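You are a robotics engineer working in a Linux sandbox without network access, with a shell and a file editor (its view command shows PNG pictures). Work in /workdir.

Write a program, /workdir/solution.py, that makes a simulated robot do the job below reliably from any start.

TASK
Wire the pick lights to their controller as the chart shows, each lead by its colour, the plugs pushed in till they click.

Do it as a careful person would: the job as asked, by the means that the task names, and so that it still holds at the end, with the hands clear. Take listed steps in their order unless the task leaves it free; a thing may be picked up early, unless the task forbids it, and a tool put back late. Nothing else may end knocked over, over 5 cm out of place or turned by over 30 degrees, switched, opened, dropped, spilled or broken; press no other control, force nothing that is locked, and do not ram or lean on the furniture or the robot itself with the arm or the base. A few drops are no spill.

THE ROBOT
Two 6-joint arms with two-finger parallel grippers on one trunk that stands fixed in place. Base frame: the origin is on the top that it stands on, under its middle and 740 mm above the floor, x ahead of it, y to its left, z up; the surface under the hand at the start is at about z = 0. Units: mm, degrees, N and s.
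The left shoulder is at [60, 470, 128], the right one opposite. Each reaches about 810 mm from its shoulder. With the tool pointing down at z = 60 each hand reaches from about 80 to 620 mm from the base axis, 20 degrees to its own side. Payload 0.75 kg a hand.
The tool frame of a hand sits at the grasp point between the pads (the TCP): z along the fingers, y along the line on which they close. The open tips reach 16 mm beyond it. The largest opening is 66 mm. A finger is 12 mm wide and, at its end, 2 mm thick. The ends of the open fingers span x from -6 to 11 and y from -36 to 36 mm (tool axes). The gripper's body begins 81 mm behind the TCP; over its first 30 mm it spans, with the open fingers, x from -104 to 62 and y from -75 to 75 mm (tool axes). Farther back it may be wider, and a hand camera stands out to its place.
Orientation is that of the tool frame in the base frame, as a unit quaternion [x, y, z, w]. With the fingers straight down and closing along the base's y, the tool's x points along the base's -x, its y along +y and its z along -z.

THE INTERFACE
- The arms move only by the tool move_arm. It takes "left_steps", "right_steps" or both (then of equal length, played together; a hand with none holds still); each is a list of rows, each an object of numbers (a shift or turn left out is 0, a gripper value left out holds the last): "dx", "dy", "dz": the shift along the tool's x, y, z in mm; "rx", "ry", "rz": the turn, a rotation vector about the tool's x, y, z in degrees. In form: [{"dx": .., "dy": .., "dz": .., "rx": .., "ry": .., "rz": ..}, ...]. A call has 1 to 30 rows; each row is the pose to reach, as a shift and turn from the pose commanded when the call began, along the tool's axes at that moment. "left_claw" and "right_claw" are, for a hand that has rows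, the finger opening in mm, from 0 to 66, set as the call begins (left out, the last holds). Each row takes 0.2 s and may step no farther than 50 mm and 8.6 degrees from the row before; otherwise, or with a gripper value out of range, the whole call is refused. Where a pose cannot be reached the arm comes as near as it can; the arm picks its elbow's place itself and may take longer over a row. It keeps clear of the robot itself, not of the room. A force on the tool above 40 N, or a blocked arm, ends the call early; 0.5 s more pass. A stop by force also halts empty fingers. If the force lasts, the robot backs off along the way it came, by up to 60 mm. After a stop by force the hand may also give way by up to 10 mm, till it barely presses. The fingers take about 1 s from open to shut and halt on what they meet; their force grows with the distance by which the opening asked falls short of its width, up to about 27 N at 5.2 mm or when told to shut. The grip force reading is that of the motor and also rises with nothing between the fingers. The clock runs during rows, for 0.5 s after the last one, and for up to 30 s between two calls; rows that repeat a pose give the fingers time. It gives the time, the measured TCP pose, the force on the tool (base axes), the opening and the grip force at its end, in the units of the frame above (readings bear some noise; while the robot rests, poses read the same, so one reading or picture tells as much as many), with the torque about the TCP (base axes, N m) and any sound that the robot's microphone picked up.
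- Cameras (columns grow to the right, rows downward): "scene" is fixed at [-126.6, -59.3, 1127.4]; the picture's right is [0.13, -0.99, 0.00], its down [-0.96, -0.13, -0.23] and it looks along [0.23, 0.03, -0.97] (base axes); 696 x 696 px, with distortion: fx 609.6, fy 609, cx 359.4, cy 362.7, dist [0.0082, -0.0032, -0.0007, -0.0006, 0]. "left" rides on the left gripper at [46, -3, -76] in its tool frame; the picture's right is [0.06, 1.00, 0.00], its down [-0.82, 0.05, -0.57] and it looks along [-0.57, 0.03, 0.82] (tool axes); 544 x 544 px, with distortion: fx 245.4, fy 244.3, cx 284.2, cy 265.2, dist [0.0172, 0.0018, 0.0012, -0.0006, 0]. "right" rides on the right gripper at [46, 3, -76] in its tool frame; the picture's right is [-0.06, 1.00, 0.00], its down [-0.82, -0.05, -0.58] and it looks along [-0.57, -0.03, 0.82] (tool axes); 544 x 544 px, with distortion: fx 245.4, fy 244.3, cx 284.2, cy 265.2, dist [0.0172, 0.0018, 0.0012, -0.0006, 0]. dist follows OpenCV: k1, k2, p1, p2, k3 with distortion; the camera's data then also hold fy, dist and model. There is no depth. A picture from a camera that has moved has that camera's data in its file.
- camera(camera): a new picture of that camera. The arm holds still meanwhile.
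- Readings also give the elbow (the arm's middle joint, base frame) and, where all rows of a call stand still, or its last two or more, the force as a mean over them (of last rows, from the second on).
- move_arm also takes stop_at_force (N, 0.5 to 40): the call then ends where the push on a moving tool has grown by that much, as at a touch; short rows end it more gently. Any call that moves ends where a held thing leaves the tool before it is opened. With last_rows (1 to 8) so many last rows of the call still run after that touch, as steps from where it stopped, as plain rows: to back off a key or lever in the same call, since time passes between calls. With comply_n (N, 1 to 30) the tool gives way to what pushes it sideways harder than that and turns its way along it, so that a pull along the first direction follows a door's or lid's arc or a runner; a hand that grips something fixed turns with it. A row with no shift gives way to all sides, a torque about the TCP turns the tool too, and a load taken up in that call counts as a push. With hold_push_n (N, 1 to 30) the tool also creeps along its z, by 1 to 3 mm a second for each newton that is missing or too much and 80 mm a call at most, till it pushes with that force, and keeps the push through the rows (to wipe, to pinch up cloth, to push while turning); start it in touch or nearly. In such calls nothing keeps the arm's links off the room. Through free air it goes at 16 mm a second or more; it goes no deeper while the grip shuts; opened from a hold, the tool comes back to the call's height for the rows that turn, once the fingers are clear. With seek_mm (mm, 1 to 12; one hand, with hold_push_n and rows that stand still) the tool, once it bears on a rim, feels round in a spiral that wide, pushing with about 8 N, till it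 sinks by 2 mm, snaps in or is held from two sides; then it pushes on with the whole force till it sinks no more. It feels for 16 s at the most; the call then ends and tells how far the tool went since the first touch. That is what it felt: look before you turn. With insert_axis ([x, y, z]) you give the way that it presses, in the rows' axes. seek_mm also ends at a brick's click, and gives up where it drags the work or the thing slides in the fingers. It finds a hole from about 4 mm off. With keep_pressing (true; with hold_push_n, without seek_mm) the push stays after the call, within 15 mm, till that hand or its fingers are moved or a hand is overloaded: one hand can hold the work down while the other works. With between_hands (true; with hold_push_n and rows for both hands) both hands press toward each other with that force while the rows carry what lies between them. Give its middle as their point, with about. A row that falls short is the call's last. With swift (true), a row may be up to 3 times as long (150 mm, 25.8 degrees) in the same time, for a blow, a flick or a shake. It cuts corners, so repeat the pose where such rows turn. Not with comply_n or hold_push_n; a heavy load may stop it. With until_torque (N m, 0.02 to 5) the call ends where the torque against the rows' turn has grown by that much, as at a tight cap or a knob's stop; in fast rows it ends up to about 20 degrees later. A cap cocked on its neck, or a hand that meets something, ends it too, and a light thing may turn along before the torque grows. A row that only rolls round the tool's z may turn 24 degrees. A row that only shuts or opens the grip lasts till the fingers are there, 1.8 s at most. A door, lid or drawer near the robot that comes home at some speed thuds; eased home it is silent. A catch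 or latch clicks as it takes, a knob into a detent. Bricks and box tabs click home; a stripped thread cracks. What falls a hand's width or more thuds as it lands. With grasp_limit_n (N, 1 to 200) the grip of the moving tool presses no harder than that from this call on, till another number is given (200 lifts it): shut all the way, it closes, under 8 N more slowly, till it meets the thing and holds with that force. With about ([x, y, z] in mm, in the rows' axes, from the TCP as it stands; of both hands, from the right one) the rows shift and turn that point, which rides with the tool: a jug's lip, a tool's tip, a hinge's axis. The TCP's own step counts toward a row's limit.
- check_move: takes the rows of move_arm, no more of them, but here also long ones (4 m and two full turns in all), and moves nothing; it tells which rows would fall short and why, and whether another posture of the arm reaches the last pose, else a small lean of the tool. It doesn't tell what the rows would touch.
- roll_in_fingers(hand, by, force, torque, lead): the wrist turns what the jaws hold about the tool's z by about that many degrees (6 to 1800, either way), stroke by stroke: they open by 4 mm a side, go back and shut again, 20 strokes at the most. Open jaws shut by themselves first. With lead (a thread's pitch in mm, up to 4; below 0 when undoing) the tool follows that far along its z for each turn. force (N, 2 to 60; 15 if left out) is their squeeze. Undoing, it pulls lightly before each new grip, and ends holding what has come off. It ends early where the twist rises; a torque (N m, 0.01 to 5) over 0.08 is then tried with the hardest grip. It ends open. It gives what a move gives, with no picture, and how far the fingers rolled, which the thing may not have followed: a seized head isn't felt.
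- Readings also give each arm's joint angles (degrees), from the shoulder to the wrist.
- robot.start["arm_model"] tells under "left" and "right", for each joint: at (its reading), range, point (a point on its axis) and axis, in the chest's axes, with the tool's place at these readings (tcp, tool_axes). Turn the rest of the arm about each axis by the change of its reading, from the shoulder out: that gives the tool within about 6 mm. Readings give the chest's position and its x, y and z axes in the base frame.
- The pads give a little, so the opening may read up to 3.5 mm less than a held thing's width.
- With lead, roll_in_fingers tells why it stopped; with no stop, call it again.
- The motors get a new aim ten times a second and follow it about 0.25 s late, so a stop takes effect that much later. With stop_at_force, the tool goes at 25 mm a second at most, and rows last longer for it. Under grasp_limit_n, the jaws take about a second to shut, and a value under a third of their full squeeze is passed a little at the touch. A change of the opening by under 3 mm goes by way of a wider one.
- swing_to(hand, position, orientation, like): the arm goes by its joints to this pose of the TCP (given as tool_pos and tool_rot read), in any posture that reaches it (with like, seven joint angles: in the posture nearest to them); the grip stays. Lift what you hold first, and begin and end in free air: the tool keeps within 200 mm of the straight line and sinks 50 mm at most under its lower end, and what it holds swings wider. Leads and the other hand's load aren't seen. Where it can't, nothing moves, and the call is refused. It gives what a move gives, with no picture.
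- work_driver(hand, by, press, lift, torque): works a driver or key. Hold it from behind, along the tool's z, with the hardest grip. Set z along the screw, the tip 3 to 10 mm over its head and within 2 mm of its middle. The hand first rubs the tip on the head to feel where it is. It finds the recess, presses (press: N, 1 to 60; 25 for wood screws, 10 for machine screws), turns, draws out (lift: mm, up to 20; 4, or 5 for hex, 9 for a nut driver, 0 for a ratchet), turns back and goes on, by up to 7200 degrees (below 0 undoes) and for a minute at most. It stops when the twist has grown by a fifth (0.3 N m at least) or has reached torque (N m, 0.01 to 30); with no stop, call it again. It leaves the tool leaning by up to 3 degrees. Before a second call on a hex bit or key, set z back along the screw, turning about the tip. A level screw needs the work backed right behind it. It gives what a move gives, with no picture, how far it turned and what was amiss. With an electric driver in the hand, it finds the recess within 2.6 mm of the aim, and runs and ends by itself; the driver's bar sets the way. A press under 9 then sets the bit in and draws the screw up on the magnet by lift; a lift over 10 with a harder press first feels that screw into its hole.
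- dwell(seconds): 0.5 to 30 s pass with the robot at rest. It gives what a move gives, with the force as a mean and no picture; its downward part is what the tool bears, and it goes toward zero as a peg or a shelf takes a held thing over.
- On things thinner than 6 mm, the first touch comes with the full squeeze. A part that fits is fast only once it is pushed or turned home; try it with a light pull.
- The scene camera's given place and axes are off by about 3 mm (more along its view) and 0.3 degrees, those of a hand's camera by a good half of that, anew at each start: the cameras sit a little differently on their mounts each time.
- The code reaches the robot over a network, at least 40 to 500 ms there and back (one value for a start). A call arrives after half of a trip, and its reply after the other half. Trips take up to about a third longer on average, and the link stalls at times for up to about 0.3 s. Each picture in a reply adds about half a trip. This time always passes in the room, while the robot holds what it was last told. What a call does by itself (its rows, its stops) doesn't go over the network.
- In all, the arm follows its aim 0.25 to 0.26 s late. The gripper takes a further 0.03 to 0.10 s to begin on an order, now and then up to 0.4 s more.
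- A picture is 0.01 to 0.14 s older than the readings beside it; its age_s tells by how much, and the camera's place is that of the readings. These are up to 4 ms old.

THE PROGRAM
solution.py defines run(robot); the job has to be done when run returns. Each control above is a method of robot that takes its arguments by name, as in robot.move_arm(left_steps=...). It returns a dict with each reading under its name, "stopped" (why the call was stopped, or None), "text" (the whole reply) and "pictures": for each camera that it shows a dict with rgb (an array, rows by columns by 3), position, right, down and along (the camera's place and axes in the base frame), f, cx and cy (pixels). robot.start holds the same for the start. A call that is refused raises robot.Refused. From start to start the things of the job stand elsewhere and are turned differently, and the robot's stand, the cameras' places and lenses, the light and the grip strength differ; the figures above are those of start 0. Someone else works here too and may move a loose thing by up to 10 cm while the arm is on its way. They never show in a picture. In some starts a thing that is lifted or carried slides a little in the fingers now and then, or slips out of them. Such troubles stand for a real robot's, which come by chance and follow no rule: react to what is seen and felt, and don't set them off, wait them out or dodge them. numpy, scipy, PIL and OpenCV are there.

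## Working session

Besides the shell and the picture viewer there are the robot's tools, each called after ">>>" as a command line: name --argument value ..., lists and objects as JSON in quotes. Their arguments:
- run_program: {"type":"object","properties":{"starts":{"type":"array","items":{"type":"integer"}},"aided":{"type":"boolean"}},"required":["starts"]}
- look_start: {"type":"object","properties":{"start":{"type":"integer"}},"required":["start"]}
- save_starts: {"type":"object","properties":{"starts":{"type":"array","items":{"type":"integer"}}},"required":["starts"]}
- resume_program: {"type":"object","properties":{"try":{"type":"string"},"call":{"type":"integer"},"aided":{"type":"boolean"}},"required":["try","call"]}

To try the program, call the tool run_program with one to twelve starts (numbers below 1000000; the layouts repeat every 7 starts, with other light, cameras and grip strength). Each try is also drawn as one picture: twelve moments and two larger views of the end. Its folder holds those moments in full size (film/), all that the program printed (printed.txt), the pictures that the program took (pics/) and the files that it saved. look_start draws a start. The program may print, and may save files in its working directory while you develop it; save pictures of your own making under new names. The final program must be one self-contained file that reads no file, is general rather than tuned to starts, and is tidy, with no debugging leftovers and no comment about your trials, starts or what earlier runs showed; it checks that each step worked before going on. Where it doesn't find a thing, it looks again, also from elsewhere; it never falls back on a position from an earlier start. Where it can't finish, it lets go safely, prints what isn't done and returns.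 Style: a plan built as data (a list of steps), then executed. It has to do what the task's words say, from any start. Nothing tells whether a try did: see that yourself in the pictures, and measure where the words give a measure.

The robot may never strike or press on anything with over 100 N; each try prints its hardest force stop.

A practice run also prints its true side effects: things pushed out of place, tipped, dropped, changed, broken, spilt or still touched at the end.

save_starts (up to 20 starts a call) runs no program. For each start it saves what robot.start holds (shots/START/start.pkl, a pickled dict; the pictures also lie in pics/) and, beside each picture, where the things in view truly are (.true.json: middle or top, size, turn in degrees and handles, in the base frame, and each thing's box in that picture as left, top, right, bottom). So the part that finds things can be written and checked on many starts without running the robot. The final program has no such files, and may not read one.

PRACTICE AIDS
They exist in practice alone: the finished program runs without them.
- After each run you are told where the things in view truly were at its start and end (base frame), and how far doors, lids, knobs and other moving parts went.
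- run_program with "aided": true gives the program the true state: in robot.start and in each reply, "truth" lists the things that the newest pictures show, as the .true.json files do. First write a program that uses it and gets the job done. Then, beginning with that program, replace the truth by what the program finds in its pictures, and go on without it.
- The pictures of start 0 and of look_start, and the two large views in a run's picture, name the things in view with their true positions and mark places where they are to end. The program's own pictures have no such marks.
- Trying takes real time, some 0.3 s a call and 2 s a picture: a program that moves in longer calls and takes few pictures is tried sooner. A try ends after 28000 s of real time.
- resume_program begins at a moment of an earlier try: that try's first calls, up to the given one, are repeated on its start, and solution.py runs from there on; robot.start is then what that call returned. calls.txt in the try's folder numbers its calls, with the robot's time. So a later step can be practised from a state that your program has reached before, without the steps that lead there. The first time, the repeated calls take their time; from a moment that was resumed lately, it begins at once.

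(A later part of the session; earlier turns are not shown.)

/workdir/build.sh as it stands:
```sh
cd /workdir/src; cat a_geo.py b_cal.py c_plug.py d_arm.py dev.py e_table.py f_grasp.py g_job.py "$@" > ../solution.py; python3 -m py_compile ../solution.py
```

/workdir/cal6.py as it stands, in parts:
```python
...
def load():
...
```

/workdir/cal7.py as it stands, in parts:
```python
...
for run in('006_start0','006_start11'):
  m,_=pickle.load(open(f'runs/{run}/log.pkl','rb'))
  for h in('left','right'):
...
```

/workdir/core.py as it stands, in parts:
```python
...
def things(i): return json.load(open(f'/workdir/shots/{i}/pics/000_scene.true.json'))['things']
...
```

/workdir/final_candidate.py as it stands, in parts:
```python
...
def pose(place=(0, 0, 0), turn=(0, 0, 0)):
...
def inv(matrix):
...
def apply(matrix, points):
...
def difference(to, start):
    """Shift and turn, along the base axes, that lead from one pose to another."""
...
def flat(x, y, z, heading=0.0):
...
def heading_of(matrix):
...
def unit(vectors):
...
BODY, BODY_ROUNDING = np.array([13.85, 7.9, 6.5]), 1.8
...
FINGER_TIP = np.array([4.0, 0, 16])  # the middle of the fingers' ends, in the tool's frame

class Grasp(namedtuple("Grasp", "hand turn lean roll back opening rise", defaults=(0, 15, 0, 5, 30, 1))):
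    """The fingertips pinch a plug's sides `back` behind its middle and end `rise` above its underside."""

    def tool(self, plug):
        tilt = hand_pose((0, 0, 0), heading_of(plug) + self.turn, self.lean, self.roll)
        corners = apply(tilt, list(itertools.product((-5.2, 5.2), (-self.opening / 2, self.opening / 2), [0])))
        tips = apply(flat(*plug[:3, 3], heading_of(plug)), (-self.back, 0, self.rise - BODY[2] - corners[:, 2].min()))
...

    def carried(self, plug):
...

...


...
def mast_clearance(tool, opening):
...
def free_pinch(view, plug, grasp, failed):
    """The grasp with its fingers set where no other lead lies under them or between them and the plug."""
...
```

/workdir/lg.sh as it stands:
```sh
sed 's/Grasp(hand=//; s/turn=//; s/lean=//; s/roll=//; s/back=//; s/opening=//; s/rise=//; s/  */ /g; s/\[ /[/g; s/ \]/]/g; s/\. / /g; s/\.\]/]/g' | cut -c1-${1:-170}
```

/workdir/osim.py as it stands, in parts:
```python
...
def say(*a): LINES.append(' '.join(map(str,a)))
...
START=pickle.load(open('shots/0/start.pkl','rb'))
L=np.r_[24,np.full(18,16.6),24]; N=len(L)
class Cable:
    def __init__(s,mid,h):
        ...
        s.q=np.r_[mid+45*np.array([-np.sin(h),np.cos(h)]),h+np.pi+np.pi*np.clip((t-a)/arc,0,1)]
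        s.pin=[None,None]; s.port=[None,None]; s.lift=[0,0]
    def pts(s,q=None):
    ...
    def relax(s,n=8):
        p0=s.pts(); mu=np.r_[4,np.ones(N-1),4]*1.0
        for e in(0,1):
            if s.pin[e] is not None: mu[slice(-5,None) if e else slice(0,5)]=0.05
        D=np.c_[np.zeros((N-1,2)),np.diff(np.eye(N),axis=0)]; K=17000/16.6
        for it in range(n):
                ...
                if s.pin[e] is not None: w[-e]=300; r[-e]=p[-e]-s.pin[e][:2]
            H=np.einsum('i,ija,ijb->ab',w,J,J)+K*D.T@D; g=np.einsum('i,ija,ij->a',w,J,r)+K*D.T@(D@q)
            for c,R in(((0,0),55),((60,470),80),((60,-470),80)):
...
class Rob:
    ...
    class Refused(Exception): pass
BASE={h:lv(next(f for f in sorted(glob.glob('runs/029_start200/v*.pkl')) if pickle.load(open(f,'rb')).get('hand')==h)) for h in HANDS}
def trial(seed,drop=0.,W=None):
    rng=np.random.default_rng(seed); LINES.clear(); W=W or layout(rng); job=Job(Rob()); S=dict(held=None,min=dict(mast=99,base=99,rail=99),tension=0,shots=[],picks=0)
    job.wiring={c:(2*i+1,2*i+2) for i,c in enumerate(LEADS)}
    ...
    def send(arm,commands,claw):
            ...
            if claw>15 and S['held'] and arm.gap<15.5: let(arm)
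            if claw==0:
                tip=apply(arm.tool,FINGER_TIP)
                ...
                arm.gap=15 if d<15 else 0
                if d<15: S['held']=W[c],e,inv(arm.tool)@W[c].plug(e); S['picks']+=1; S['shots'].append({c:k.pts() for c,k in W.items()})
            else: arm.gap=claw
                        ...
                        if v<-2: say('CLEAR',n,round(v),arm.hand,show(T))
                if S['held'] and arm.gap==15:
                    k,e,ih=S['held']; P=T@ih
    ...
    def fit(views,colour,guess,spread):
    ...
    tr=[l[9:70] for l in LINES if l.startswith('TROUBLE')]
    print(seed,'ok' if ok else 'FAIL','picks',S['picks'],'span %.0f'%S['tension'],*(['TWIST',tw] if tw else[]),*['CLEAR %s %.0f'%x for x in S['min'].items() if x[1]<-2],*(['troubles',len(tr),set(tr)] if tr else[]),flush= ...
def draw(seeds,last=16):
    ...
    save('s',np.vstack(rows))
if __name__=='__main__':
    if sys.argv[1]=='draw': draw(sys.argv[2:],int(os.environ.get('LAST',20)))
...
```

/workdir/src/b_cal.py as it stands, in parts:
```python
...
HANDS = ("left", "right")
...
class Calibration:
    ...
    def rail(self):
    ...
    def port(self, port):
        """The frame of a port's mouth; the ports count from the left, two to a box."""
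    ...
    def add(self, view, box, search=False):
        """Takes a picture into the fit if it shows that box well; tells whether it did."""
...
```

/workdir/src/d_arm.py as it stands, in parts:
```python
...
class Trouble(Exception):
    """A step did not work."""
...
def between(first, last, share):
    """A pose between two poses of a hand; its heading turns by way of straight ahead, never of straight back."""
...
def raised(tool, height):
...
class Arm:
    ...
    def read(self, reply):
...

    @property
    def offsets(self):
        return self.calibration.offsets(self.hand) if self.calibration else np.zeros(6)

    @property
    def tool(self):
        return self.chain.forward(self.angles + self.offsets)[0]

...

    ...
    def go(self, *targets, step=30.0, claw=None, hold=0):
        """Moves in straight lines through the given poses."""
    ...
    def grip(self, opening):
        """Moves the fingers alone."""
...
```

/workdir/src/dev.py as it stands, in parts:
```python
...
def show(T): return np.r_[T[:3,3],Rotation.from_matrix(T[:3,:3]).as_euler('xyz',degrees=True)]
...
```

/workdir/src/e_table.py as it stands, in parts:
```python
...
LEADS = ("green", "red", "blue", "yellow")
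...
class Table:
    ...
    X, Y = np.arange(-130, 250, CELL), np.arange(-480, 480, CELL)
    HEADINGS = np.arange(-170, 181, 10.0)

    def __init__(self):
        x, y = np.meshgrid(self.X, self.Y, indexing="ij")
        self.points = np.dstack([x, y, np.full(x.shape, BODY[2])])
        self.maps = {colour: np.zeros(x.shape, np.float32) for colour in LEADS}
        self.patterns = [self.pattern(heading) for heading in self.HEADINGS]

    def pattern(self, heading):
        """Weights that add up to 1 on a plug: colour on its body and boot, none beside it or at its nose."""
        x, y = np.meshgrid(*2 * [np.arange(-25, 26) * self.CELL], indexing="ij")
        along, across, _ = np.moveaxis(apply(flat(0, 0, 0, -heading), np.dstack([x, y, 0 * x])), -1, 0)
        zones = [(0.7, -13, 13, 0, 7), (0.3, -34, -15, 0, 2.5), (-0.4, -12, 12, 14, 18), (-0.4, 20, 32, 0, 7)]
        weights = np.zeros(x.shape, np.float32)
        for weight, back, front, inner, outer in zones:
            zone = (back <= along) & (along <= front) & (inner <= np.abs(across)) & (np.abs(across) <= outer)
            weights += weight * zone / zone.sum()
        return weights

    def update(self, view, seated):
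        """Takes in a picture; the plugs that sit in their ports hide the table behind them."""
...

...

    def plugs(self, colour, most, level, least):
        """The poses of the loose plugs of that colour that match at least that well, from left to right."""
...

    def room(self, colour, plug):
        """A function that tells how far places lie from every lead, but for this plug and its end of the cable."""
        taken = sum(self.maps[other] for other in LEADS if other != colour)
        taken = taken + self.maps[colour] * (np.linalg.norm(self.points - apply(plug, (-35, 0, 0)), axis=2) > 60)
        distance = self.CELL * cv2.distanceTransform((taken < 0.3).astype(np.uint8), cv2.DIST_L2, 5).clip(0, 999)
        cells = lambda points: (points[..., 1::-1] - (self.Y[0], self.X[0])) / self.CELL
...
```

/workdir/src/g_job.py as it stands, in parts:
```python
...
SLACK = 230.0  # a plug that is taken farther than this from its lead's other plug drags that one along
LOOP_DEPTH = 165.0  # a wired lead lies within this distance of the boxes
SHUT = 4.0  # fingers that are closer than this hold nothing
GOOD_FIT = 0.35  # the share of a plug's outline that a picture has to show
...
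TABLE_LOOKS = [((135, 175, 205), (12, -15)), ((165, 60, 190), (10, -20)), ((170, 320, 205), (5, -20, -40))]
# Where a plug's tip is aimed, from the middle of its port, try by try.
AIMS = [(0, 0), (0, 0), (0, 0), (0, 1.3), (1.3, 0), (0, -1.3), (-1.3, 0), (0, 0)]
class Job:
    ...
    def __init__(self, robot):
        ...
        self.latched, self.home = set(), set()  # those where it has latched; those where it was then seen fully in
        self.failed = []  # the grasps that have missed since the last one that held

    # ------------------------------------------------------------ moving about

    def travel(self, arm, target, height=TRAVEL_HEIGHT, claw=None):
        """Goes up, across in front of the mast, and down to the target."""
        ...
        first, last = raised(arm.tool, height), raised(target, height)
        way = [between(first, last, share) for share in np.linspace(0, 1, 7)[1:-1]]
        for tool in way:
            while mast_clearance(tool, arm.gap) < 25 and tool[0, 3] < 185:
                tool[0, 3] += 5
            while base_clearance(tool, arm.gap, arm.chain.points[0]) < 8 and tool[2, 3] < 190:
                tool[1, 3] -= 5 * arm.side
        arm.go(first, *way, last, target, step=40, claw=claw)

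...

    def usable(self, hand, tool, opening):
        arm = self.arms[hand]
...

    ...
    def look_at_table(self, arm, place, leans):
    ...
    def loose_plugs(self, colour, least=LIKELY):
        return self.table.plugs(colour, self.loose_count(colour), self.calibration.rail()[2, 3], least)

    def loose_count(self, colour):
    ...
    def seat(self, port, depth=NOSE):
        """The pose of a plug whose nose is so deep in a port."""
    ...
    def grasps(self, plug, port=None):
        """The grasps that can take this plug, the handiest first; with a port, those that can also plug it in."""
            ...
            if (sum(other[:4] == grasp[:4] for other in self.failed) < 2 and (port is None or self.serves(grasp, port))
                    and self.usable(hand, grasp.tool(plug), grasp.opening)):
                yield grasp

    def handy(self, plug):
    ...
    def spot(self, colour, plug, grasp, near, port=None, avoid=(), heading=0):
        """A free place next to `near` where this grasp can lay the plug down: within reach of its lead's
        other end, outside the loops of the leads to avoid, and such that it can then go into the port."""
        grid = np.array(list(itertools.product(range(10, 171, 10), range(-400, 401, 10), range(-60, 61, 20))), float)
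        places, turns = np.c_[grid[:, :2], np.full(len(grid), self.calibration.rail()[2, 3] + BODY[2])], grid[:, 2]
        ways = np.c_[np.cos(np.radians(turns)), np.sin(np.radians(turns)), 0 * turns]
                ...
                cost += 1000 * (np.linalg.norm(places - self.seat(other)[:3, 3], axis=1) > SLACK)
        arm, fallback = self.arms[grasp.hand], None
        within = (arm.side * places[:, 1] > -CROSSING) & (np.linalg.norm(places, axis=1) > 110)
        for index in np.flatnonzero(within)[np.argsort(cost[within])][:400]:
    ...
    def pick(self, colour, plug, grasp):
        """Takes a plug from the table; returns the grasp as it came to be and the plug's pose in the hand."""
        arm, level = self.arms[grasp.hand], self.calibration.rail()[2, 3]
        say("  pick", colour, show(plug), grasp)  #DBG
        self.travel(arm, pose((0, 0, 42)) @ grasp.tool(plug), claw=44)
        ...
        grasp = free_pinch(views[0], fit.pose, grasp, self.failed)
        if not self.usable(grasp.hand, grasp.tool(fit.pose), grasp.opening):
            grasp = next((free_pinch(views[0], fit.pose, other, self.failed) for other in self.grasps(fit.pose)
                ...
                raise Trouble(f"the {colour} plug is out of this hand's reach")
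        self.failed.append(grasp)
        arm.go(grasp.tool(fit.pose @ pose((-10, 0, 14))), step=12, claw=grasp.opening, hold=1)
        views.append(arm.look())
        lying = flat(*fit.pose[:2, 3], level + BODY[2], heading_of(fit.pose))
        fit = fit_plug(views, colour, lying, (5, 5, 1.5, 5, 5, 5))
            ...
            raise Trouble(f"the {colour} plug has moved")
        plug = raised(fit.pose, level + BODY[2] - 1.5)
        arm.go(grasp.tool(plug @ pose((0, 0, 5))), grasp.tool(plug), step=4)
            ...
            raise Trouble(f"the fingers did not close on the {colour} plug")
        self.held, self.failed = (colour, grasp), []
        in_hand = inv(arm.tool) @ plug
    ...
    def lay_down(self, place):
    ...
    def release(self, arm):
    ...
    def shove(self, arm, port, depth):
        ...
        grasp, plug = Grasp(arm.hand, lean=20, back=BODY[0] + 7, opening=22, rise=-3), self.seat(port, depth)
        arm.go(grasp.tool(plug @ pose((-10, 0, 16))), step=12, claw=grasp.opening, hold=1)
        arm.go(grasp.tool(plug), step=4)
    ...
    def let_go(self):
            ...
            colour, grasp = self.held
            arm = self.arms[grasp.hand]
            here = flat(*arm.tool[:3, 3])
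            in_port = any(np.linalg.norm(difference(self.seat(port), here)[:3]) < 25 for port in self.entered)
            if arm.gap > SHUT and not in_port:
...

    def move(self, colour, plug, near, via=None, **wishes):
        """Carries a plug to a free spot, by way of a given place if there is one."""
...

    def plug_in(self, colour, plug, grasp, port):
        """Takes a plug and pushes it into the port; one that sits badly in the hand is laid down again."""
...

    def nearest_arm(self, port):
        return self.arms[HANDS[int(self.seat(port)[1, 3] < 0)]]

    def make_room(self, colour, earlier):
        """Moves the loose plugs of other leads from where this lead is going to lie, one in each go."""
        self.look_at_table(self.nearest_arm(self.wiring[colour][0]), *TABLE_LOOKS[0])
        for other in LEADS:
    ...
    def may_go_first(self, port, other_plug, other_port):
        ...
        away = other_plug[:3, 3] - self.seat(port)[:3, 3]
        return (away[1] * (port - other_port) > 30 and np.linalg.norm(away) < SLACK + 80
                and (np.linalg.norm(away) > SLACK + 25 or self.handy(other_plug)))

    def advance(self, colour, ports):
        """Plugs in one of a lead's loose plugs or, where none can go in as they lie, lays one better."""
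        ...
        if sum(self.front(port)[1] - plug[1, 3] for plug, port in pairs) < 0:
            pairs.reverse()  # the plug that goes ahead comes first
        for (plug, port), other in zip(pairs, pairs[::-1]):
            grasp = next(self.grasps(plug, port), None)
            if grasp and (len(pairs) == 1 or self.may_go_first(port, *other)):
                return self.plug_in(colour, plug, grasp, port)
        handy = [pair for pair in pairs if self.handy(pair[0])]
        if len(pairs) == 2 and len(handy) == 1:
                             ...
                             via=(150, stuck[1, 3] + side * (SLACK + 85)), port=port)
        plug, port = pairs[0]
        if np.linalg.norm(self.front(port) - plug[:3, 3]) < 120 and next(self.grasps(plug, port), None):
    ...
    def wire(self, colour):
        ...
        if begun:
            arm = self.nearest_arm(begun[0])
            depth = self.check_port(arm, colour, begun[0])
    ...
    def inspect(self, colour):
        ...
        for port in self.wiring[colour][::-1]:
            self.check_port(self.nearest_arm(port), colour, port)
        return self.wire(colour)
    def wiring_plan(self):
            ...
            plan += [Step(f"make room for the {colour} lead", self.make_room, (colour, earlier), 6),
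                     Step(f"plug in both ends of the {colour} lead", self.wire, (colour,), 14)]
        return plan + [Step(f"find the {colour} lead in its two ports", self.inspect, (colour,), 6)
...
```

```bash
cd /workdir; cp -r src src_bak_1500; cat > ed.py <<'EOF'
def sub(f,a,b):
    s=open('/workdir/src/'+f).read(); assert s.count(a)==1,(f,a,s.count(a)); open('/workdir/src/'+f,'w').write(s.replace(a,b))
def cut(f,a,z,b):
    s=open('/workdir/src/'+f).read(); assert s.count(a)==1,(f,a,s.count(a)); i=s.index(a); j=s.index(z,i); open('/workdir/src/'+f,'w').write(s[:i]+b+s[j:])
EOF
python3 - <<'EOF'
from ed import *
cut('e_table.py','''    HEADINGS = np.arange''','''    def update(''','''    HEADINGS = np.arange(-170, 181, 10.0)
    # Patterns, as zones: weight, from back to front, from inner to outer. A full match adds up to 1.
    PLUG = [(0.7, -13, 13, 0, 7), (0.3, -34, -15, 0, 2.5), (-0.4, -12, 12, 14, 18), (-0.4, 20, 32, 0, 7)]
    CABLE = [(1, -10, 10, 0, 1), (-3, -14, 14, 6, 17)]

    def __init__(self):
        x, y = np.meshgrid(self.X, self.Y, indexing="ij")
        self.points = np.dstack([x, y, np.full(x.shape, BODY[2])])
        self.maps = {colour: np.zeros(x.shape, np.float32) for colour in LEADS}

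    def pattern(self, zones, heading):
        x, y = np.meshgrid(*2 * [np.arange(-25, 26) * self.CELL], indexing="ij")
        along, across, _ = np.moveaxis(apply(flat(0, 0, 0, -heading), np.dstack([x, y, 0 * x])), -1, 0)
        weights = np.zeros(x.shape, np.float32)
        for weight, back, front, inner, outer in zones:
            zone = (back <= along) & (along <= front) & (inner <= np.abs(across)) & (np.abs(across) <= outer)
            weights += weight * zone / zone.sum()
        return weights

''')
cut('e_table.py','''    def plugs(self''','''    def room(''','''    def matches(self, image, zones, least, level):
        """The poses at which a map matches a pattern at least that well, the best first."""
        scores = np.array([cv2.filter2D(image, -1, self.pattern(zones, heading), borderType=cv2.BORDER_CONSTANT)
                           for heading in self.HEADINGS])
        best = scores.max(0)
        while best.max() > least:
            i, j = np.unravel_index(best.argmax(), best.shape)
            found = flat(self.X[i], self.Y[j], level + BODY[2], self.HEADINGS[scores[:, i, j].argmax()])
            say("      match", show(found)[[0, 1, 5]], "%.2f" % best.max())  #DBG
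            best[(np.abs(apply(inv(found), self.points)[..., :2] + (10, 0)) < (36, 15)).all(2)] = 0
            yield found

    def plugs(self, colour, most, least, level):
        """The poses of the loose plugs of that colour, from left to right."""
        found = itertools.islice(self.matches(self.maps[colour], self.PLUG, least, level), most)
        return sorted(found, key=lambda plug: -plug[1, 3])

    def cable(self, colour, near, level):
        """Poses along a lead's cable where no other lead lies beside it, the nearest first."""
        clear = cv2.dilate(self.others(colour), np.ones((13, 13))) < 0.3
        found = self.matches(self.maps[colour] * clear, self.CABLE, 0.55, level)
        return sorted(found, key=lambda place: np.linalg.norm(place[:3, 3] - near))

    def others(self, colour):
        return sum(self.maps[other] for other in LEADS if other != colour)

''')
sub('e_table.py','''        taken = sum(self.maps[other] for other in LEADS if other != colour)
        taken = taken + self.maps[colour] * (np.linalg.norm(self.points - apply(plug, (-35, 0, 0)), axis=2) > 60)
''','''        far = np.linalg.norm(self.points - apply(plug, (-35, 0, 0)), axis=2) > 60
        taken = self.others(colour) + self.maps[colour] * far
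''')
sub('g_job.py','''self.loose_count(colour), self.calibration.rail()[2, 3], least)''','''self.loose_count(colour), least, self.level)''')
sub('g_job.py','''    # ------------------------------------------------------------ moving about
''','''    @property
    def level(self):
        """The height of the table's top."""
        return self.calibration.rail()[2, 3]

    # ------------------------------------------------------------ moving about
''')
sub('g_job.py','np.full(len(grid), self.calibration.rail()[2, 3] + BODY[2])','np.full(len(grid), self.level + BODY[2])')
sub('g_job.py','arm, level = self.arms[grasp.hand], self.calibration.rail()[2, 3]\n','arm = self.arms[grasp.hand]\n        self.misses += 1\n')
sub('g_job.py','lying = flat(*fit.pose[:2, 3], level +','lying = flat(*fit.pose[:2, 3], self.level +')
sub('g_job.py','raised(fit.pose, level +','raised(fit.pose, self.level +')
sub('g_job.py','''        self.failed = []  # the grasps that have missed since the last one that held
''','''        self.misses, self.failed = 0, []  # the tries, and their grasps, since the fingers last held something
''')
sub('g_job.py','self.held, self.failed = (colour, grasp), []','self.held, self.misses, self.failed = (colour, grasp), 0, []')
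sub('g_job.py','''        way = [between(first, last, share) for share in np.linspace(0, 1, 7)[1:-1]]
        for tool in way:
            while mast_clearance(tool, arm.gap) < 25 and tool[0, 3] < 185:
                tool[0, 3] += 5
''','''        way = [between(first, last, share) for share in np.linspace(0, 1, 7)[1:-1]]
        for tool in way:
            outward = unit(np.array([max(tool[0, 3], 0) + 50, tool[1, 3], 0]))
            while mast_clearance(tool, arm.gap) < 25 and tool[0, 3] < 185:
                tool[:3, 3] += 5 * outward
''')
sub('g_job.py','''                    and self.usable(hand, grasp.tool(plug), grasp.opening)):
                yield grasp
''','''                    and self.takes(grasp, plug)):
                yield grasp

    def takes(self, grasp, plug):
        return (mast_clearance(grasp.tool(plug @ APPROACH), 44) > 0
                and self.usable(grasp.hand, grasp.tool(plug), grasp.opening))
''')
sub('g_job.py','''SHUT = 4.0''','''APPROACH = pose((-10, 0, 14))  # from where the fingers come down on a plug
SHUT = 4.0''')
sub('g_job.py','arm.go(grasp.tool(fit.pose @ pose((-10, 0, 14))), step=12','arm.go(grasp.tool(fit.pose @ APPROACH), step=12')
sub('g_job.py','arm.go(grasp.tool(plug @ pose((-10, 0, 16))), step=12','arm.go(grasp.tool(plug @ APPROACH @ pose((0, 0, 5))), step=12')
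cut('g_job.py','''        if not self.usable(grasp.hand, grasp.tool(fit.pose), grasp.opening):''','''        self.failed.append(grasp)''','''        if not self.takes(grasp, fit.pose):
            grasp = next((free_pinch(views[0], fit.pose, other, self.failed) for other in self.grasps(fit.pose)
                          if other[:2] == grasp[:2]), grasp)
''')
sub('g_job.py','''        self.failed.append(grasp)
''','''        self.failed.append(grasp)
        if not self.takes(grasp, fit.pose):
            raise Trouble(f"the {colour} plug is out of this hand's reach")
''')
sub('g_job.py','''        """A free place next to `near` where this grasp can lay the plug down: within reach of its lead's
        other end, outside the loops of the leads to avoid, and such that it can then go into the port."""''','''        """A free place next to `near` where this grasp can lay the plug down: within reach of its lead's other
        plug and on its own side of that, outside the loops of the leads to avoid, and fit to go into the port."""''')
sub('g_job.py','''        arm, fallback = self.arms[grasp.hand], None
''','''        for other in self.loose_plugs(colour):
            if np.linalg.norm(difference(plug, other)[:3]) > 25:
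                cost += 2000 * (np.sign(plug[1, 3] - other[1, 3]) * (places[:, 1] - other[1, 3]) < 45)
        arm, fallback = self.arms[grasp.hand], None
''')
cut('g_job.py','''    def move(self''','''    def plug_in(''','''    def move(self, colour, plug, near, **wishes):
        """Carries a plug to a free spot."""
        grasp = next(self.grasps(plug), None)
        if grasp is None:
            self.failed = []
            raise Trouble(f"no hand can take the {colour} plug")
        grasp, _ = self.pick(colour, plug, grasp)
        self.lay_down(self.spot(colour, plug, grasp, near, **wishes))

    def tug(self, colour, plug):
        """Shifts a plug by its cable, away from the mast or an arm's base; tells whether there was a way to."""
        posts = [np.zeros(3)] + [arm.chain.points[0] for arm in self.arms.values()]
        outward = unit(min(((plug[:3, 3] - post) * (1, 1, 0) for post in posts), key=np.linalg.norm))
        self.misses, self.failed = 0, []
        for place in self.table.cable(colour, apply(plug, (-65, 0, 0)), self.level):
            pull = pose(70 * unit(outward + unit(place[:3, 3] - plug[:3, 3])))
            for grasp in self.grasps(place):
                arm, target = self.arms[grasp.hand], grasp._replace(back=0, rise=-1.5).tool(place)
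                if grasp.roll == 0 and self.usable(grasp.hand, pull @ target, grasp.opening):
                    say("  tug", colour, show(plug), "at", show(place), "by", pull[:2, 3], grasp)  #DBG
                    self.travel(arm, pose((0, 0, 20)) @ target, claw=grasp.opening)
                    arm.go(target, step=5)
                    arm.grip(0)
                    if arm.gap < 1.5:
                        raise Trouble(f"the fingers did not close on the {colour} cable")
                    arm.go(pose((0, 0, 10)) @ target, pose((0, 0, 10)) @ pull @ target, step=12)
                    self.release(arm)
                    return True
        return False

''')
cut('g_job.py','''        return (away[1] * (port - other_port) > 30''','''    def advance(''','''        return away[1] * (port - other_port) > 30 and np.linalg.norm(away) < SLACK + 80

''')
cut('g_job.py','''        handy = [pair for pair''','''        plug, port = pairs[0]''','')
sub('g_job.py','''            pairs.reverse()  # the plug that goes ahead comes first
''','''            pairs.reverse()  # the plug that goes ahead comes first
        for plug, _ in pairs:
            if (self.misses >= 3 or not self.handy(plug)) and self.tug(colour, plug):
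                return None
''')
sub('g_job.py','self.wire, (colour,), 14)','self.wire, (colour,), 18)')
s=open('osim.py').read()
s=s.replace("""        for e in(0,1):
            if s.pin[e] is not None: mu[""","""        for e in(0,1):
            if s.pin[e] is not None: mu[""")
s=s.replace("s.lift=[0,0]","s.lift=[0,0]; s.grab=None")
s=s.replace("""            H=np.einsum(""","""            if s.grab is not None: i=s.grab[0]; w[i]=300; r[i]=p[i]-s.grab[1]
            H=np.einsum(""")
s=s.replace("""            dq=-np""","""            if s.grab is not None: k=2+s.grab[0]; H[k,k]+=3e3; g[k]+=3e3*(q[k]-s.grab[2])
            dq=-np""")
s=s.replace("""                if d<15: S['held']""","""                if d>=15:
                    d2,c2,i=min((np.linalg.norm(p-tip[:2]),c,i) for c,k in W.items() for i,p in enumerate(k.pts()[:-1]))
                    if d2<14: arm.gap=3.3; S['cable']=W[c2]; W[c2].grab=[i,W[c2].pts()[i],W[c2].q[2+i]]; S['off']=W[c2].pts()[i]-tip[:2]; S['tugs']+=1; S['shots'].append({c:k.pts() for c,k in W.items()})
                if d<15: S['held']""")
s=s.replace("""            if claw==0:""","""            if claw>15 and S.get('cable'): k=S.pop('cable'); k.grab=None; k.relax(); k.relax()
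            if claw==0:""")
s=s.replace("""                if S['held'] and arm.gap==15:""","""                if S.get('cable') and arm.gap==3.3: S['cable'].grab[1]=apply(T,FINGER_TIP)[:2]+S['off']; S['cable'].relax()
                if S['held'] and arm.gap==15:""")
s=s.replace("picks=0)","picks=0,tugs=0)").replace("'span %.0f'%S['tension'],","'span %.0f'%S['tension'],'tugs',S['tugs'],").replace("if x[1]<-2]","if x[1]<dict(mast=-2,base=-10.5,rail=-16.5)[x[0]]]")
open('osim.py','w').write(s)
EOF
sh build.sh; (python3 osim.py "[3,16,21,23,26,37,49]" > o0.txt 2>&1 & python3 osim.py "[40,52,62,65,70,73,76]" > o1.txt 2>&1 & wait); cat o0.txt o1.txt
```

```text
3 ok picks 13 span 266 tugs 0
16 ok picks 12 span 288 tugs 3
21 ok picks 12 span 213 tugs 4
23 ok picks 12 span 278 tugs 1
26 ok picks 13 span 289 tugs 0
37 ok picks 12 span 321 tugs 3
49 ok picks 12 span 264 tugs 2 troubles 3 {"rouble('the blue plug is no longer where it was seen')"}
40 ok picks 13 span 296 tugs 1
52 ok picks 15 span 260 tugs 6
62 ok picks 13 span 275 tugs 1
65 ok picks 13 span 234 tugs 1
70 ok picks 14 span 214 tugs 5
73 ok picks 15 span 302 tugs 1
76 ok picks 12 span 281 tugs 6
```

```bash
cd /workdir; for s in 52 76 70 21 16; do echo == $s; grep "  tug " os/$s.txt | sh lg.sh 120 | sed 's/ 6.5 0 0//g; s/, 5, 30, 1)//'; done; grep -B4 TROUBLE os/49.txt | grep -v match | sh lg.sh 100; python3 osim.py draw 52:4:10 76:9:10 49:8:5
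```

```text
== 52
 tug yellow [132.5 -378 0] at [-13 -339 -80] by [-22 66.4] 'right', 180, -20, 0
 tug yellow [83 -381 -30] at [5 -337.5 -30] by [-27.5 64.4] 'right', 180, -20, 0
 tug yellow [24.5 -355.5 -60] at [-8.5 -283.5 -90] by [-25 65.4] 'right', 180, 15, 0
 tug red [47 -70.5 40] at [-14.5 -120 -140] by [-10.6 -69.2] 'right', 180, 15, 0
 tug blue [165.5 343.5 0] at [-19 312 -130] by [-24.2 -65.7] 'left', 0, -5, 0
 tug blue [119 342 20] at [12.5 295.5 -150] by [-24.9 -65.4] 'left', 0, 6, 0
== 76
 tug yellow [63.5 -357 -10] at [-29.5 -349.5 0] by [-46.6 52.2] 'right', 0, 25, 0
 tug blue [-4 64.5 -30] at [-20.5 168 -20] by [-7.7 69.6] 'left', 0, 15, 0
 tug blue [-10 64.5 180] at [-16 229.5 -20] by [-6.6 69.7] 'left', 0, 15, 0
 tug blue [-8.5 58.5 -50] at [-28 298.5 -170] by [-7.9 69.6] 'left', 0, -20, 0
 tug blue [9.5 388.5 30] at [-47.5 349.5 -130] by [-48.3 -50.6] 'left', 0, -5, 0
 tug blue [-17.5 67.5 -70] at [-44.5 126 -60] by [-23.5 65.9] 'left', 0, 15, 0
== 70
 tug yellow [95 -393 -30] at [27.5 -328.5 -80] by [-13.2 68.7] 'right', 180, -20, 0
 tug yellow [45.5 -354 -70] at [33.5 -324 -70] by [-17.5 67.8] 'right', 180, -20, 0
 tug blue [39.5 57 -20] at [5 159 -10] by [9.8 69.3] 'left', 0, 15, 0
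 tug blue [35 57 -10] at [-23.5 220.5 -160] by [7.2 69.6] 'left', 0, 15, 0
 tug blue [18.5 61.5 -60] at [-10 112.5 -60] by [-7.6 69.6] 'left', 0, 25, 0
== 21
 tug yellow [104 -343.5 -30] at [38 -309 -30] by [-25.8 65.1] 'right', 0, 15, 0
 tug red [53 -58.5 20] at [20 -151.5 -130] by [13.7 -68.6] 'right', 180, 15, 0
 tug red [51.5 -58.5 20] at [-23.5 -213 -20] by [9.4 -69.4] 'right', 0, 15, 0
 tug red [42.5 -57 50] at [15.5 -88.5 -130] by [-2.4 -70] 'right', 180, 25, 0
== 16
 tug yellow [119 -382.5 -20] at [35 -319.5 -90] by [-11.6 69] 'right', 180, -5, 0
 tug yellow [68 -358.5 -60] at [39.5 -307.5 -70] by [-15.2 68.3] 'right', 180, -5, 0
 tug red [69.5 -42 30] at [-4 -97.5 -140] by [3.6 -69.9] 'right', 180, 15, 0
 pick blue [14 127.5 6.5 0 0 -170] 'left', 0, 15, 0, 5, 30, 1)
 hover [15.5 126 6.5 0 0 -170] 0.10
TROUBLE Trouble('the blue plug is no longer where it was seen')
--
 pick blue [14 127.5 6.5 0 0 -170] 'left', 0, 15, 0, 5, 30, 1)
 hover [15.5 126 6.5 0 0 -170] 0.10
TROUBLE Trouble('the blue plug is no longer where it was seen')
--
 pick blue [14 127.5 6.5 0 0 -170] 'left', 0, 15, 0, 5, 30, 1)
 hover [15.5 126 6.5 0 0 -170] 0.10
TROUBLE Trouble('the blue plug is no longer where it was seen')
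```

View /workdir/v/s.png

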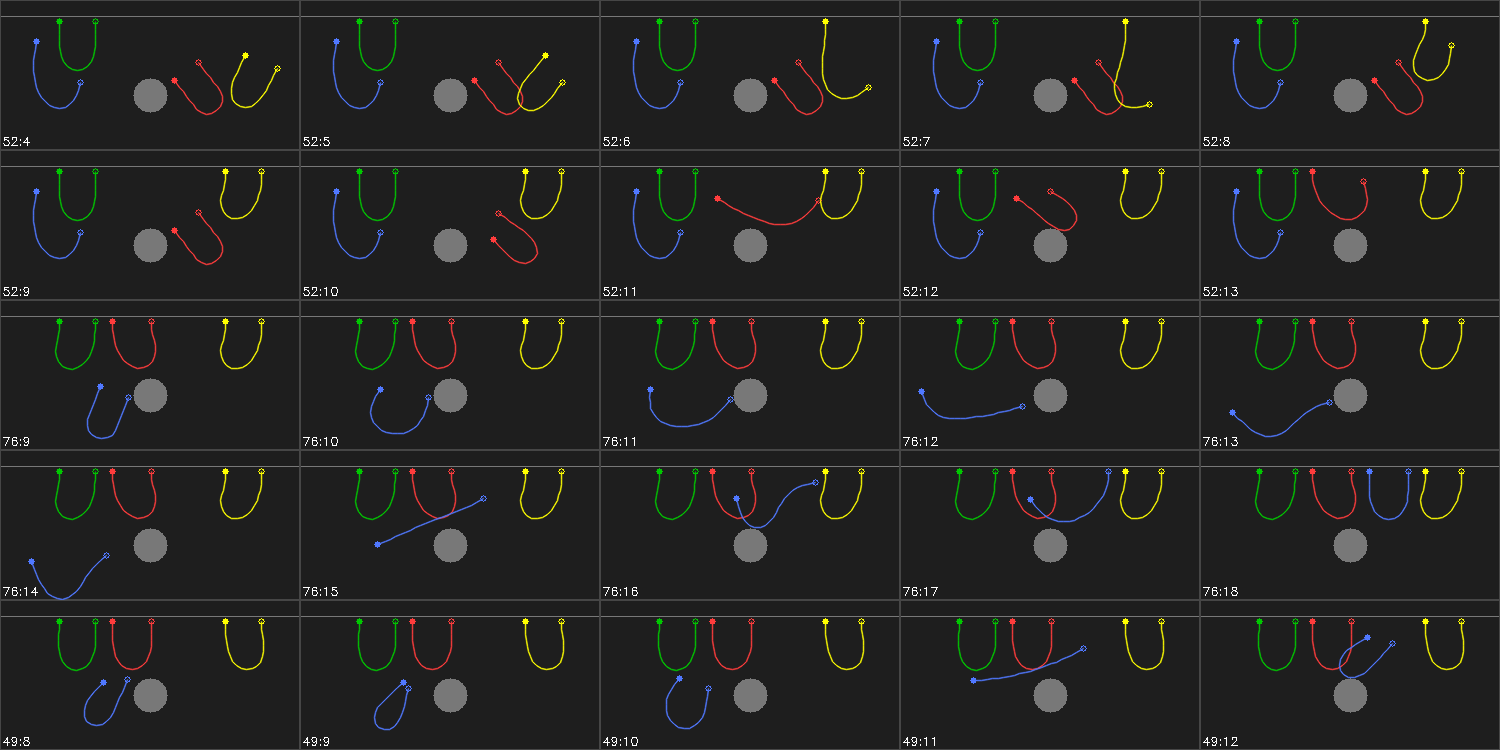

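```bash
cd /workdir; python3 - <<'EOF'
from ed import *
sub('g_job.py','''        self.misses, self.failed = 0, []
        for place in''','''        self.misses, self.failed = 0, []
        self.look_at_table(self.arm_near(plug), *BACK_LOOK)
        for place in''')
sub('g_job.py','pull = pose(70 * unit(outward + unit(','pull = pose(100 * unit(2 * outward + unit(')
sub('g_job.py','''# Where a plug's tip is aimed''','''BACK_LOOK = ((150, 190, 205), (-40,))
# Where a plug's tip is aimed''')
sub('g_job.py','''    def nearest_arm(self, port):
        return self.arms[HANDS[int(self.seat(port)[1, 3] < 0)]]

''','')
sub('g_job.py','''    def usable(self''','''    def arm_near(self, place):
        return self.arms[HANDS[int(place[1, 3] < 0)]]

    def usable(self''')
sub('g_job.py','self.nearest_arm(self.wiring[colour][0])','self.arm_near(self.seat(self.wiring[colour][0]))')
sub('g_job.py','self.nearest_arm(begun[0])','self.arm_near(self.seat(begun[0]))')
sub('g_job.py','self.nearest_arm(port)','self.arm_near(self.seat(port))')
EOF
sh build.sh; (python3 osim.py "[3,16,21,23,26,37,49]" > o0.txt 2>&1 & python3 osim.py "[40,52,62,65,70,73,76]" > o1.txt 2>&1 & wait); cat o0.txt o1.txt;  for s in 52 76 70 21 16; do echo == $s; grep "  tug " os/$s.txt | sh lg.sh 120 | sed 's/ 6.5 0 0//g; s/, 5, 30, 1)//'; done
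```

```text
3 ok picks 13 span 266 tugs 0
16 ok picks 13 span 279 tugs 2
21 ok picks 12 span 213 tugs 2 TWIST {'yellow': 1}
23 ok picks 11 span 297 tugs 1
26 ok picks 13 span 289 tugs 0
37 ok picks 13 span 324 tugs 2
49 FAIL picks 18 span 264 tugs 1 troubles 13 {'rouble("the blue plug is out of this hand\'s reach")'}
40 ok picks 13 span 291 tugs 1
52 ok picks 13 span 313 tugs 6 troubles 3 {'rouble("the red plug is out of this hand\'s reach")'}
62 ok picks 13 span 275 tugs 1
65 ok picks 13 span 194 tugs 1
70 FAIL picks 20 span 214 tugs 3 troubles 12 {"rouble('the blue plug is no longer where it was seen')", 'rouble("the blue plug is out of this hand\'s reach")'}
73 ok picks 15 span 337 tugs 1
76 FAIL picks 9 span 280 tugs 2 CLEAR mast -19 troubles 22 {"rouble('the blue plug is no longer where it was seen')"}
== 52
 tug yellow [132.5 -378 0] at [65 -289.5 0] by [25.8 96.6] 'right', 0, 15, 0
 tug yellow [129.5 -390 -30] at [44 -321 -60] by [24.3 97] 'right', 180, -20, 0
 tug red [47 -70.5 40] at [-5.5 -114 -140] by [14.6 -98.9] 'right', 180, 15, 0
 tug red [138.5 100.5 70] at [72.5 -94.5 -130] by [98.5 17.3] 'right', 180, 15, 0
 tug blue [165.5 343.5 0] at [-20.5 309 -130] by [17.1 -98.5] 'left', 0, -5, 0
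 tug blue [138.5 349.5 40] at [53 282 -140] by [13.3 -99.1] 'left', 0, 6, 0
== 76
 tug yellow [63.5 -357 -10] at [-38.5 -349.5 -10] by [-41.1 91.2] 'right', 0, 25, 0
 tug blue [-2.5 63 -20] at [-61 88.5 -20] by [-38.4 92.4] 'left', 0, 25, 0
== 70
 tug yellow [95 -393 -30] at [27.5 -328.5 -80] by [4.2 99.9] 'right', 180, -20, 0
 tug blue [39.5 57 -20] at [-22 73.5 -10] by [9.1 99.6] 'left', 0, 25, 0
 tug blue [35 153 180] at [18.5 144 -150] by [-28.2 95.9] 'left', 0, 15, 0
== 21
 tug yellow [104 -343.5 -30] at [51.5 -316.5 -20] by [-9.8 99.5] 'right', 0, 25, 0
 tug red [53 -58.5 20] at [-26.5 -94.5 -160] by [22.2 -97.5] 'right', 180, 25, 0
== 16
 tug yellow [119 -382.5 -20] at [35 -312 90] by [15.2 98.8] 'right', 0, -20, 0
 tug red [69.5 -42 30] at [-14.5 -106.5 -140] by [48.8 -87.3] 'right', 180, 15, 0
```

```bash
cd /workdir; for s in 49 70 76 52; do echo == $s; grep -B5 TROUBLE os/$s.txt | grep -v "match\|--" | sh lg.sh 100 | sed 's/ 6.5 0 0//g; s/, 5, 30, 1)//' | head -8; done; python3 osim.py draw 49:8:5 70:8:5 76:7:5 21:5:5 52:4:10
```

```text
== 49
 pick blue [140 -105 -110] 'left', 0, 15, 0
 hover [132.8 -123.1 -112.2] 0.80
TROUBLE Trouble("the blue plug is out of this hand's reach")
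 pick blue [140 -105 -110] 'left', 0, 15, 0
 hover [132.8 -123.1 -112.2] 0.80
TROUBLE Trouble("the blue plug is out of this hand's reach")
 pick blue [140 -105 -110] 'left', 0, 6, 0
 hover [132.8 -123.1 -112.2] 0.80
== 70
 pick blue [35 153 180] 'left', 180, 15, 0
 hover [50.8 150 -28.3] 0.80
TROUBLE Trouble("the blue plug is out of this hand's reach")
 pick blue [35 153 180] 'left', 180, 15, 0
 hover [50.8 150 -28.3] 0.80
TROUBLE Trouble("the blue plug is out of this hand's reach")
 pick blue [35 153 180] 'left', 180, 6, 0
 hover [50.8 150 -28.3] 0.80
== 76
CLEAR mast -15 right [107 -1.2 139 -173 -6.1 -62.2]
CLEAR mast -15 right [103.8 15.2 137.5 -172.9 -5.4 -59.9]
 hover [-58 112.5 160] 0.10
TROUBLE Trouble('the blue plug is no longer where it was seen')
CLEAR mast -17 right [18.2 93.7 122.3 -170.7 5.6 -29.7]
CLEAR mast -19 right [-0.3 97.9 120.6 -170.5 5.7 -27]
 hover [-58 112.5 160] 0.10
TROUBLE Trouble('the blue plug is no longer where it was seen')
== 52
 pick red [-53.5 -151.5 180] 'right', 0, 15, 0
 hover [-47.9 -151.9 -172.9] 0.80
TROUBLE Trouble("the red plug is out of this hand's reach")
 pick red [-53.5 -151.5 180] 'right', 0, 15, 0
 hover [-47.9 -151.9 -172.9] 0.80
TROUBLE Trouble("the red plug is out of this hand's reach")
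 pick red [-53.5 -151.5 180] 'right', 0, 25, 0
 hover [-47.9 -151.9 -172.9] 0.80
```

View /workdir/v/s.png

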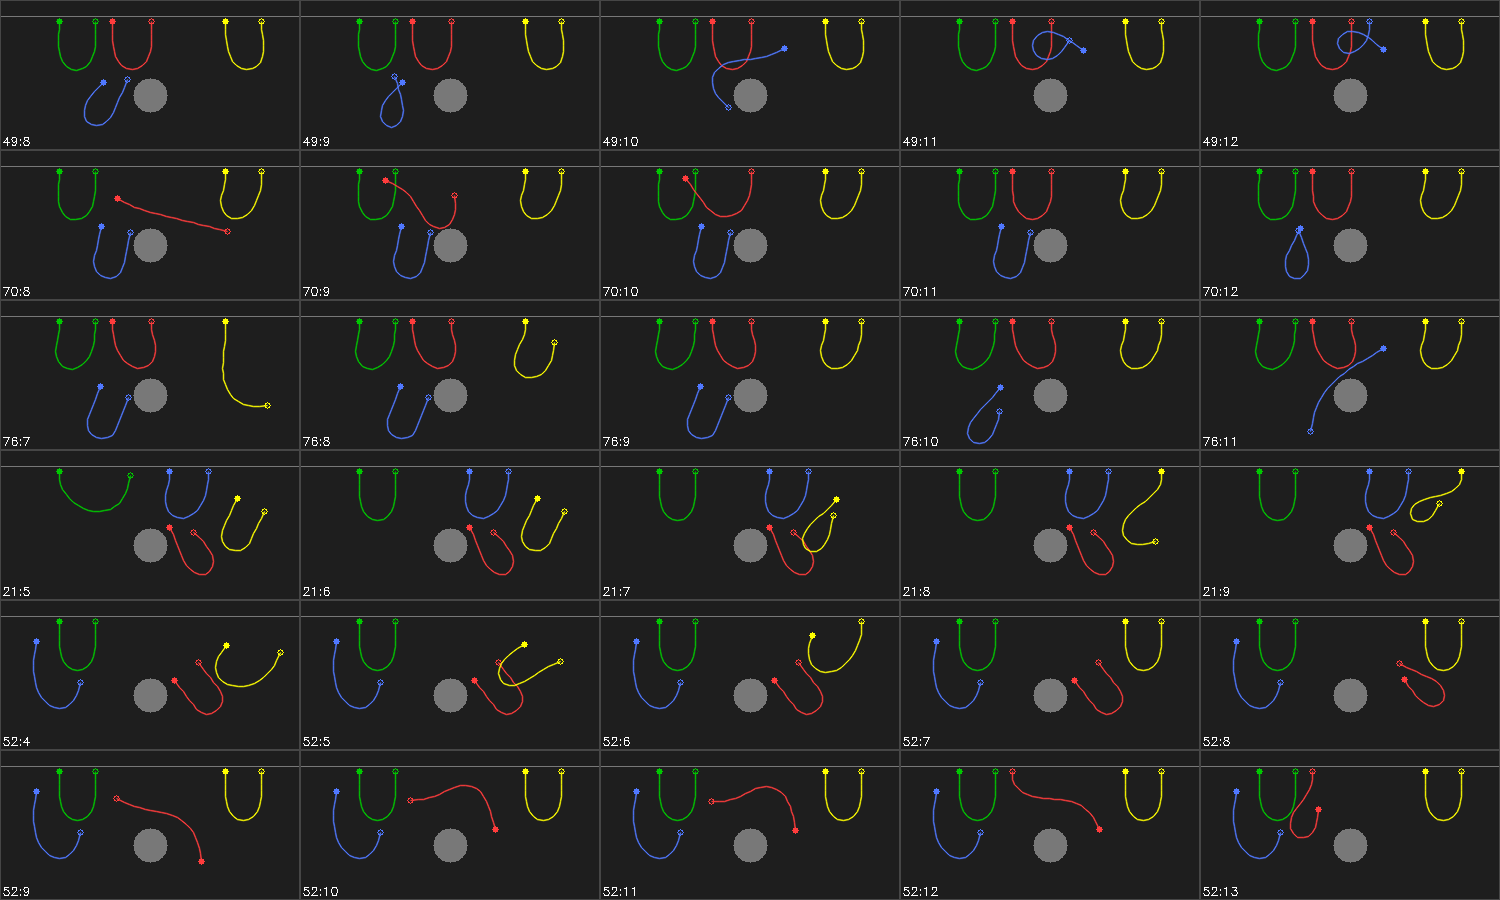

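```bash
cd /workdir; for s in 029_start201 029_start209 026_start12 026_start13 026_start1007 026_start1041 026_start1083 026_start1048; do echo == $s; grep -h "lay down\|  pick \|STEP\|travel<move" runs/$s/log.txt | sh lg.sh 100 | sed -n '/ends of the yellow/,/STEP make\|STEP find/p' | grep -v STEP | sed 's/, 5, 30, 1)//; s/ err.*//; s/ [0-9.]* 0 0 / h/' | tr '\n' ';'; echo; done
```

```text
== 029_start201
 pick yellow [99.5 -255 h0] 'right', 0, 15, 0;418 r travel<move [145 -30 57]; lay down [150 -170 h0]; pick yellow [90.5 -208.5 h-10] 'right', 0, 15, 0; pick yellow [152 -181.5 h40] 'right', 0, 15, 0;
== 029_start209
 pick yellow [129.5 -259.5 h-10] 'right', 0, 15, 0;299 r travel<move [145 -34 57]; lay down [140 -170 h0]; pick yellow [102.5 -207 h10] 'right', 0, 15, 0; pick yellow [141.5 -177 h40] 'right', 0, 15, 0;
== 026_start12
 pick yellow [99.5 -255 h0] 'right', 0, 15, 0;357 r travel<move [145 -30 57]; lay down [150 -170 h0]; pick yellow [95 -204 h0] 'right', 0, 15, 0; pick yellow [150.5 -181.5 h40] 'right', 0, 15, 0;
== 026_start13
 pick yellow [132.5 -261 h-10] 'right', 0, 15, 0;289 r travel<move [145 -34 57]; lay down [140 -170 h0]; pick yellow [102.5 -208.5 h10] 'right', 0, 15, 0; pick yellow [143 -178.5 h40] 'right', 0, 15, 0;
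== 026_start1007
 pick yellow [131 -259.5 h-10] 'right', 0, 15, 0;256 r travel<move [145 -34 57]; lay down [140 -170 h0]; pick yellow [99.5 -210 h10] 'right', 0, 15, 0; pick yellow [141.5 -178.5 h40] 'right', 0, 15, 0;
== 026_start1041
 pick yellow [101 -256.5 h0] 'right', 0, 15, 0;351 r travel<move [145 -30 57]; lay down [150 -170 h0]; pick yellow [89 -208.5 h-10] 'right', 0, 15, 0; pick yellow [150.5 -181.5 h40] 'right', 0, 15, 0;
== 026_start1083
 pick yellow [99.5 -256.5 h0] 'right', 0, 15, 0;389 r travel<move [145 -32 57]; lay down [150 -170 h0]; pick yellow [92 -210 h-10] 'right', 0, 15, 0; pick yellow [153.5 -183 h40] 'right', 0, 15, 0;
== 026_start1048
 pick yellow [101 -258 h0] 'right', 0, 15, 0;278 r travel<move [145 -32 57]; lay down [150 -170 h0]; pick yellow [95 -211.5 h-10] 'right', 0, 15, 0; pick yellow [152 -181.5 h40] 'right', 0, 15, 0;
```

```bash
cd /workdir; python3 - <<'EOF'
s=open('osim.py').read()
s=s.replace("L=np.r_[24","PAR=dict(K=17000,rest=0.,plug=4,lifted=5)\nL=np.r_[24")
s=s.replace("s.pin=[None,None];","s.q0=s.q.copy(); s.pin=[None,None];")
s=s.replace("mu=np.r_[4,np.ones(N-1),4]*1.0","mu=np.r_[PAR['plug'],np.ones(N-1),PAR['plug']]*1.0")
s=s.replace("mu[slice(-5,None) if e else slice(0,5)]=0.05","m=int(round(PAR['lifted']*min(1.2,(max(s.lift[e],0)/50)**.4)))+1; mu[slice(-m,None) if e else slice(0,m)]=0.05")
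s=s.replace("K=17000/16.6","K=PAR['K']/16.6").replace("K*D.T@(D@q)","K*D.T@(D@(q-PAR['rest']*s.q0))")
open('osim.py','w').write(s)
EOF
cat > t27.py <<'EOF'
from osim import *
import re
def events(run):
    LOG=pickle.load(open(f'runs/{run}/log.pkl','rb')); txt=open(f'runs/{run}/log.txt').read().split('\n')
    near=[]; col=None; n=0
    for l in txt:
        if re.match(r'\d+ [lr] ',l): n+=1
        if l.startswith('  pick '): col=l.split()[1]
        if l.startswith('   near '): v=np.array(l[l.index('[')+1:l.index(']')].split(),float); near.append((n,col,v[[0,1,5]]))
    return LOG,near
def replay(run,start,show_=False):
    LOG,near=events(run); W={}
    T=[t for t in things(start%7) if t['name'].endswith('plug')] 
    for c in LEADS:
        p=np.array([t['middle'][:2] for t in T if t['name'].startswith(c)]); 
        if len(p)<2: return []
        p=p[np.argsort(-p[:,1])]; d=p[0]-p[1]; W[c]=Cable(p.mean(0),np.arctan2(d[1],d[0])-np.pi/2)
    errs=[]; held=None; prev=None; nd={n:(c,v) for n,c,v in near}; pend=None; touched=set()
    for i,l in enumerate(LOG):
        if i in nd:
            c,v=nd[i]; k=W[c]; e=min((0,1),key=lambda e:np.linalg.norm(k.plug(e)[:2,3]-v[:2])+999*(k.port[e] is not None)); P=k.plug(e)
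            if c in touched:
                errs.append(np.linalg.norm(P[:2,3]-v[:2])+0.5*abs((heading_of(P)-v[2]+180)%360-180))
                if show_: print(run,c,v,show(P)[[0,1,5]])
            k.pin[e]=np.r_[v[:2],np.radians(v[2])]; [k.relax() for _ in range(4)]; k.pin[e]=None; pend=(k,e,flat(*v[:2],6.5,v[2])); touched.add(c)
        if pend and l['tag']=='pick' and 6<l['gap']<19 and not held: held=pend[0],pend[1],inv(l['tool'])@pend[2]; pend=None; prev=l['tool']; continue
        if held:
            k,e,ih=held
            if l['gap']>20:
                held=None
                if k.pin[e] is not None and k.pin[e][0]>212: k.port[e]=0
                else: k.pin[e]=None; k.lift[e]=0; k.relax(); k.relax()
                continue
            way=[prev,l['tool']]
            if l['tag'].startswith('travel'): way=[prev,raised(prev,72),raised(l['tool'],72),l['tool']] if 'move' not in l['tag'] else [prev,raised(prev,57),l['tool']]
            for a,b in zip(way,way[1:]):
                n=int(np.linalg.norm(difference(a,b)[:3])/15)
                for t in np.arange(1,n+2)/(n+1):
                    X=between(a,b,t)
                    while l['tag'].startswith('travel') and 0.05<t<0.95 and mast_clearance(X,15)<25 and X[0,3]<185: X[0,3]+=5
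                    P=X@ih; k.pin[e]=np.r_[P[:2,3],np.radians(heading_of(P))]; k.lift[e]=P[2,3]-6.5; k.relax(6)
            prev=l['tool']
    return errs
RUNS=[('029_start200',200),('029_start201',201),('029_start205',205),('029_start209',209),('026_start1064',1064),('026_start1066',1066),('026_start1052',1052)]
if __name__=='__main__':
  for par in eval(sys.argv[1]):
    PAR.update(dict(zip(('K','rest','plug','lifted'),par))); e=np.concatenate([replay(*r,len(sys.argv)>2) for r in RUNS]); print(par,len(e),'mean %.0f median %.0f'%(e.mean(),np.median(e)),flush=True)
EOF
python3 -c "
from core import *
print(things(0)[1])"; (python3 t27.py "itertools.product((8000,17000,35000,70000),(0,),(2,6),(5,9))" > o0.txt 2>&1 & python3 t27.py "itertools.product((8000,17000,35000,70000),(1,),(2,6),(5,9))" > o1.txt 2>&1 & wait); paste o0.txt o1.txt
```

```text
{'name': 'red plug', 'centre': [208.0, -21.0, 7.0], 'size': [16.0, 13.0, 51.0], 'yaw': -125.0, 'tilt': 90, 'foot_top_z': [0.0, 13.0], 'box': [355, 314, 377, 336]}
Traceback (most recent call last):	Traceback (most recent call last):
  File "/workdir/t27.py", line 47, in <module>	  File "/workdir/t27.py", line 47, in <module>
    PAR.update(dict(zip(('K','rest','plug','lifted'),par))); e=np.concatenate([replay(*r,len(sys.argv)>2) for r in RUNS]); print(par,len(e),'mean %.0f median %.0f'%(e.mean(),np.median(e)),flush=True)	    PAR.update(dict(zip(('K','rest','plug','lifted'),par))); e=np.concatenate([replay(*r,len(sys.argv)>2) for r in RUNS]); print(par,len(e),'mean %.0f median %.0f'%(e.mean(),np.median(e)),flush=True)
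  File "/workdir/t27.py", line 15, in replay	  File "/workdir/t27.py", line 15, in replay
    p=np.array([t['middle'][:2] for t in T if t['name'].startswith(c)]);	    p=np.array([t['middle'][:2] for t in T if t['name'].startswith(c)]);
KeyError: 'middle'	KeyError: 'middle'
```

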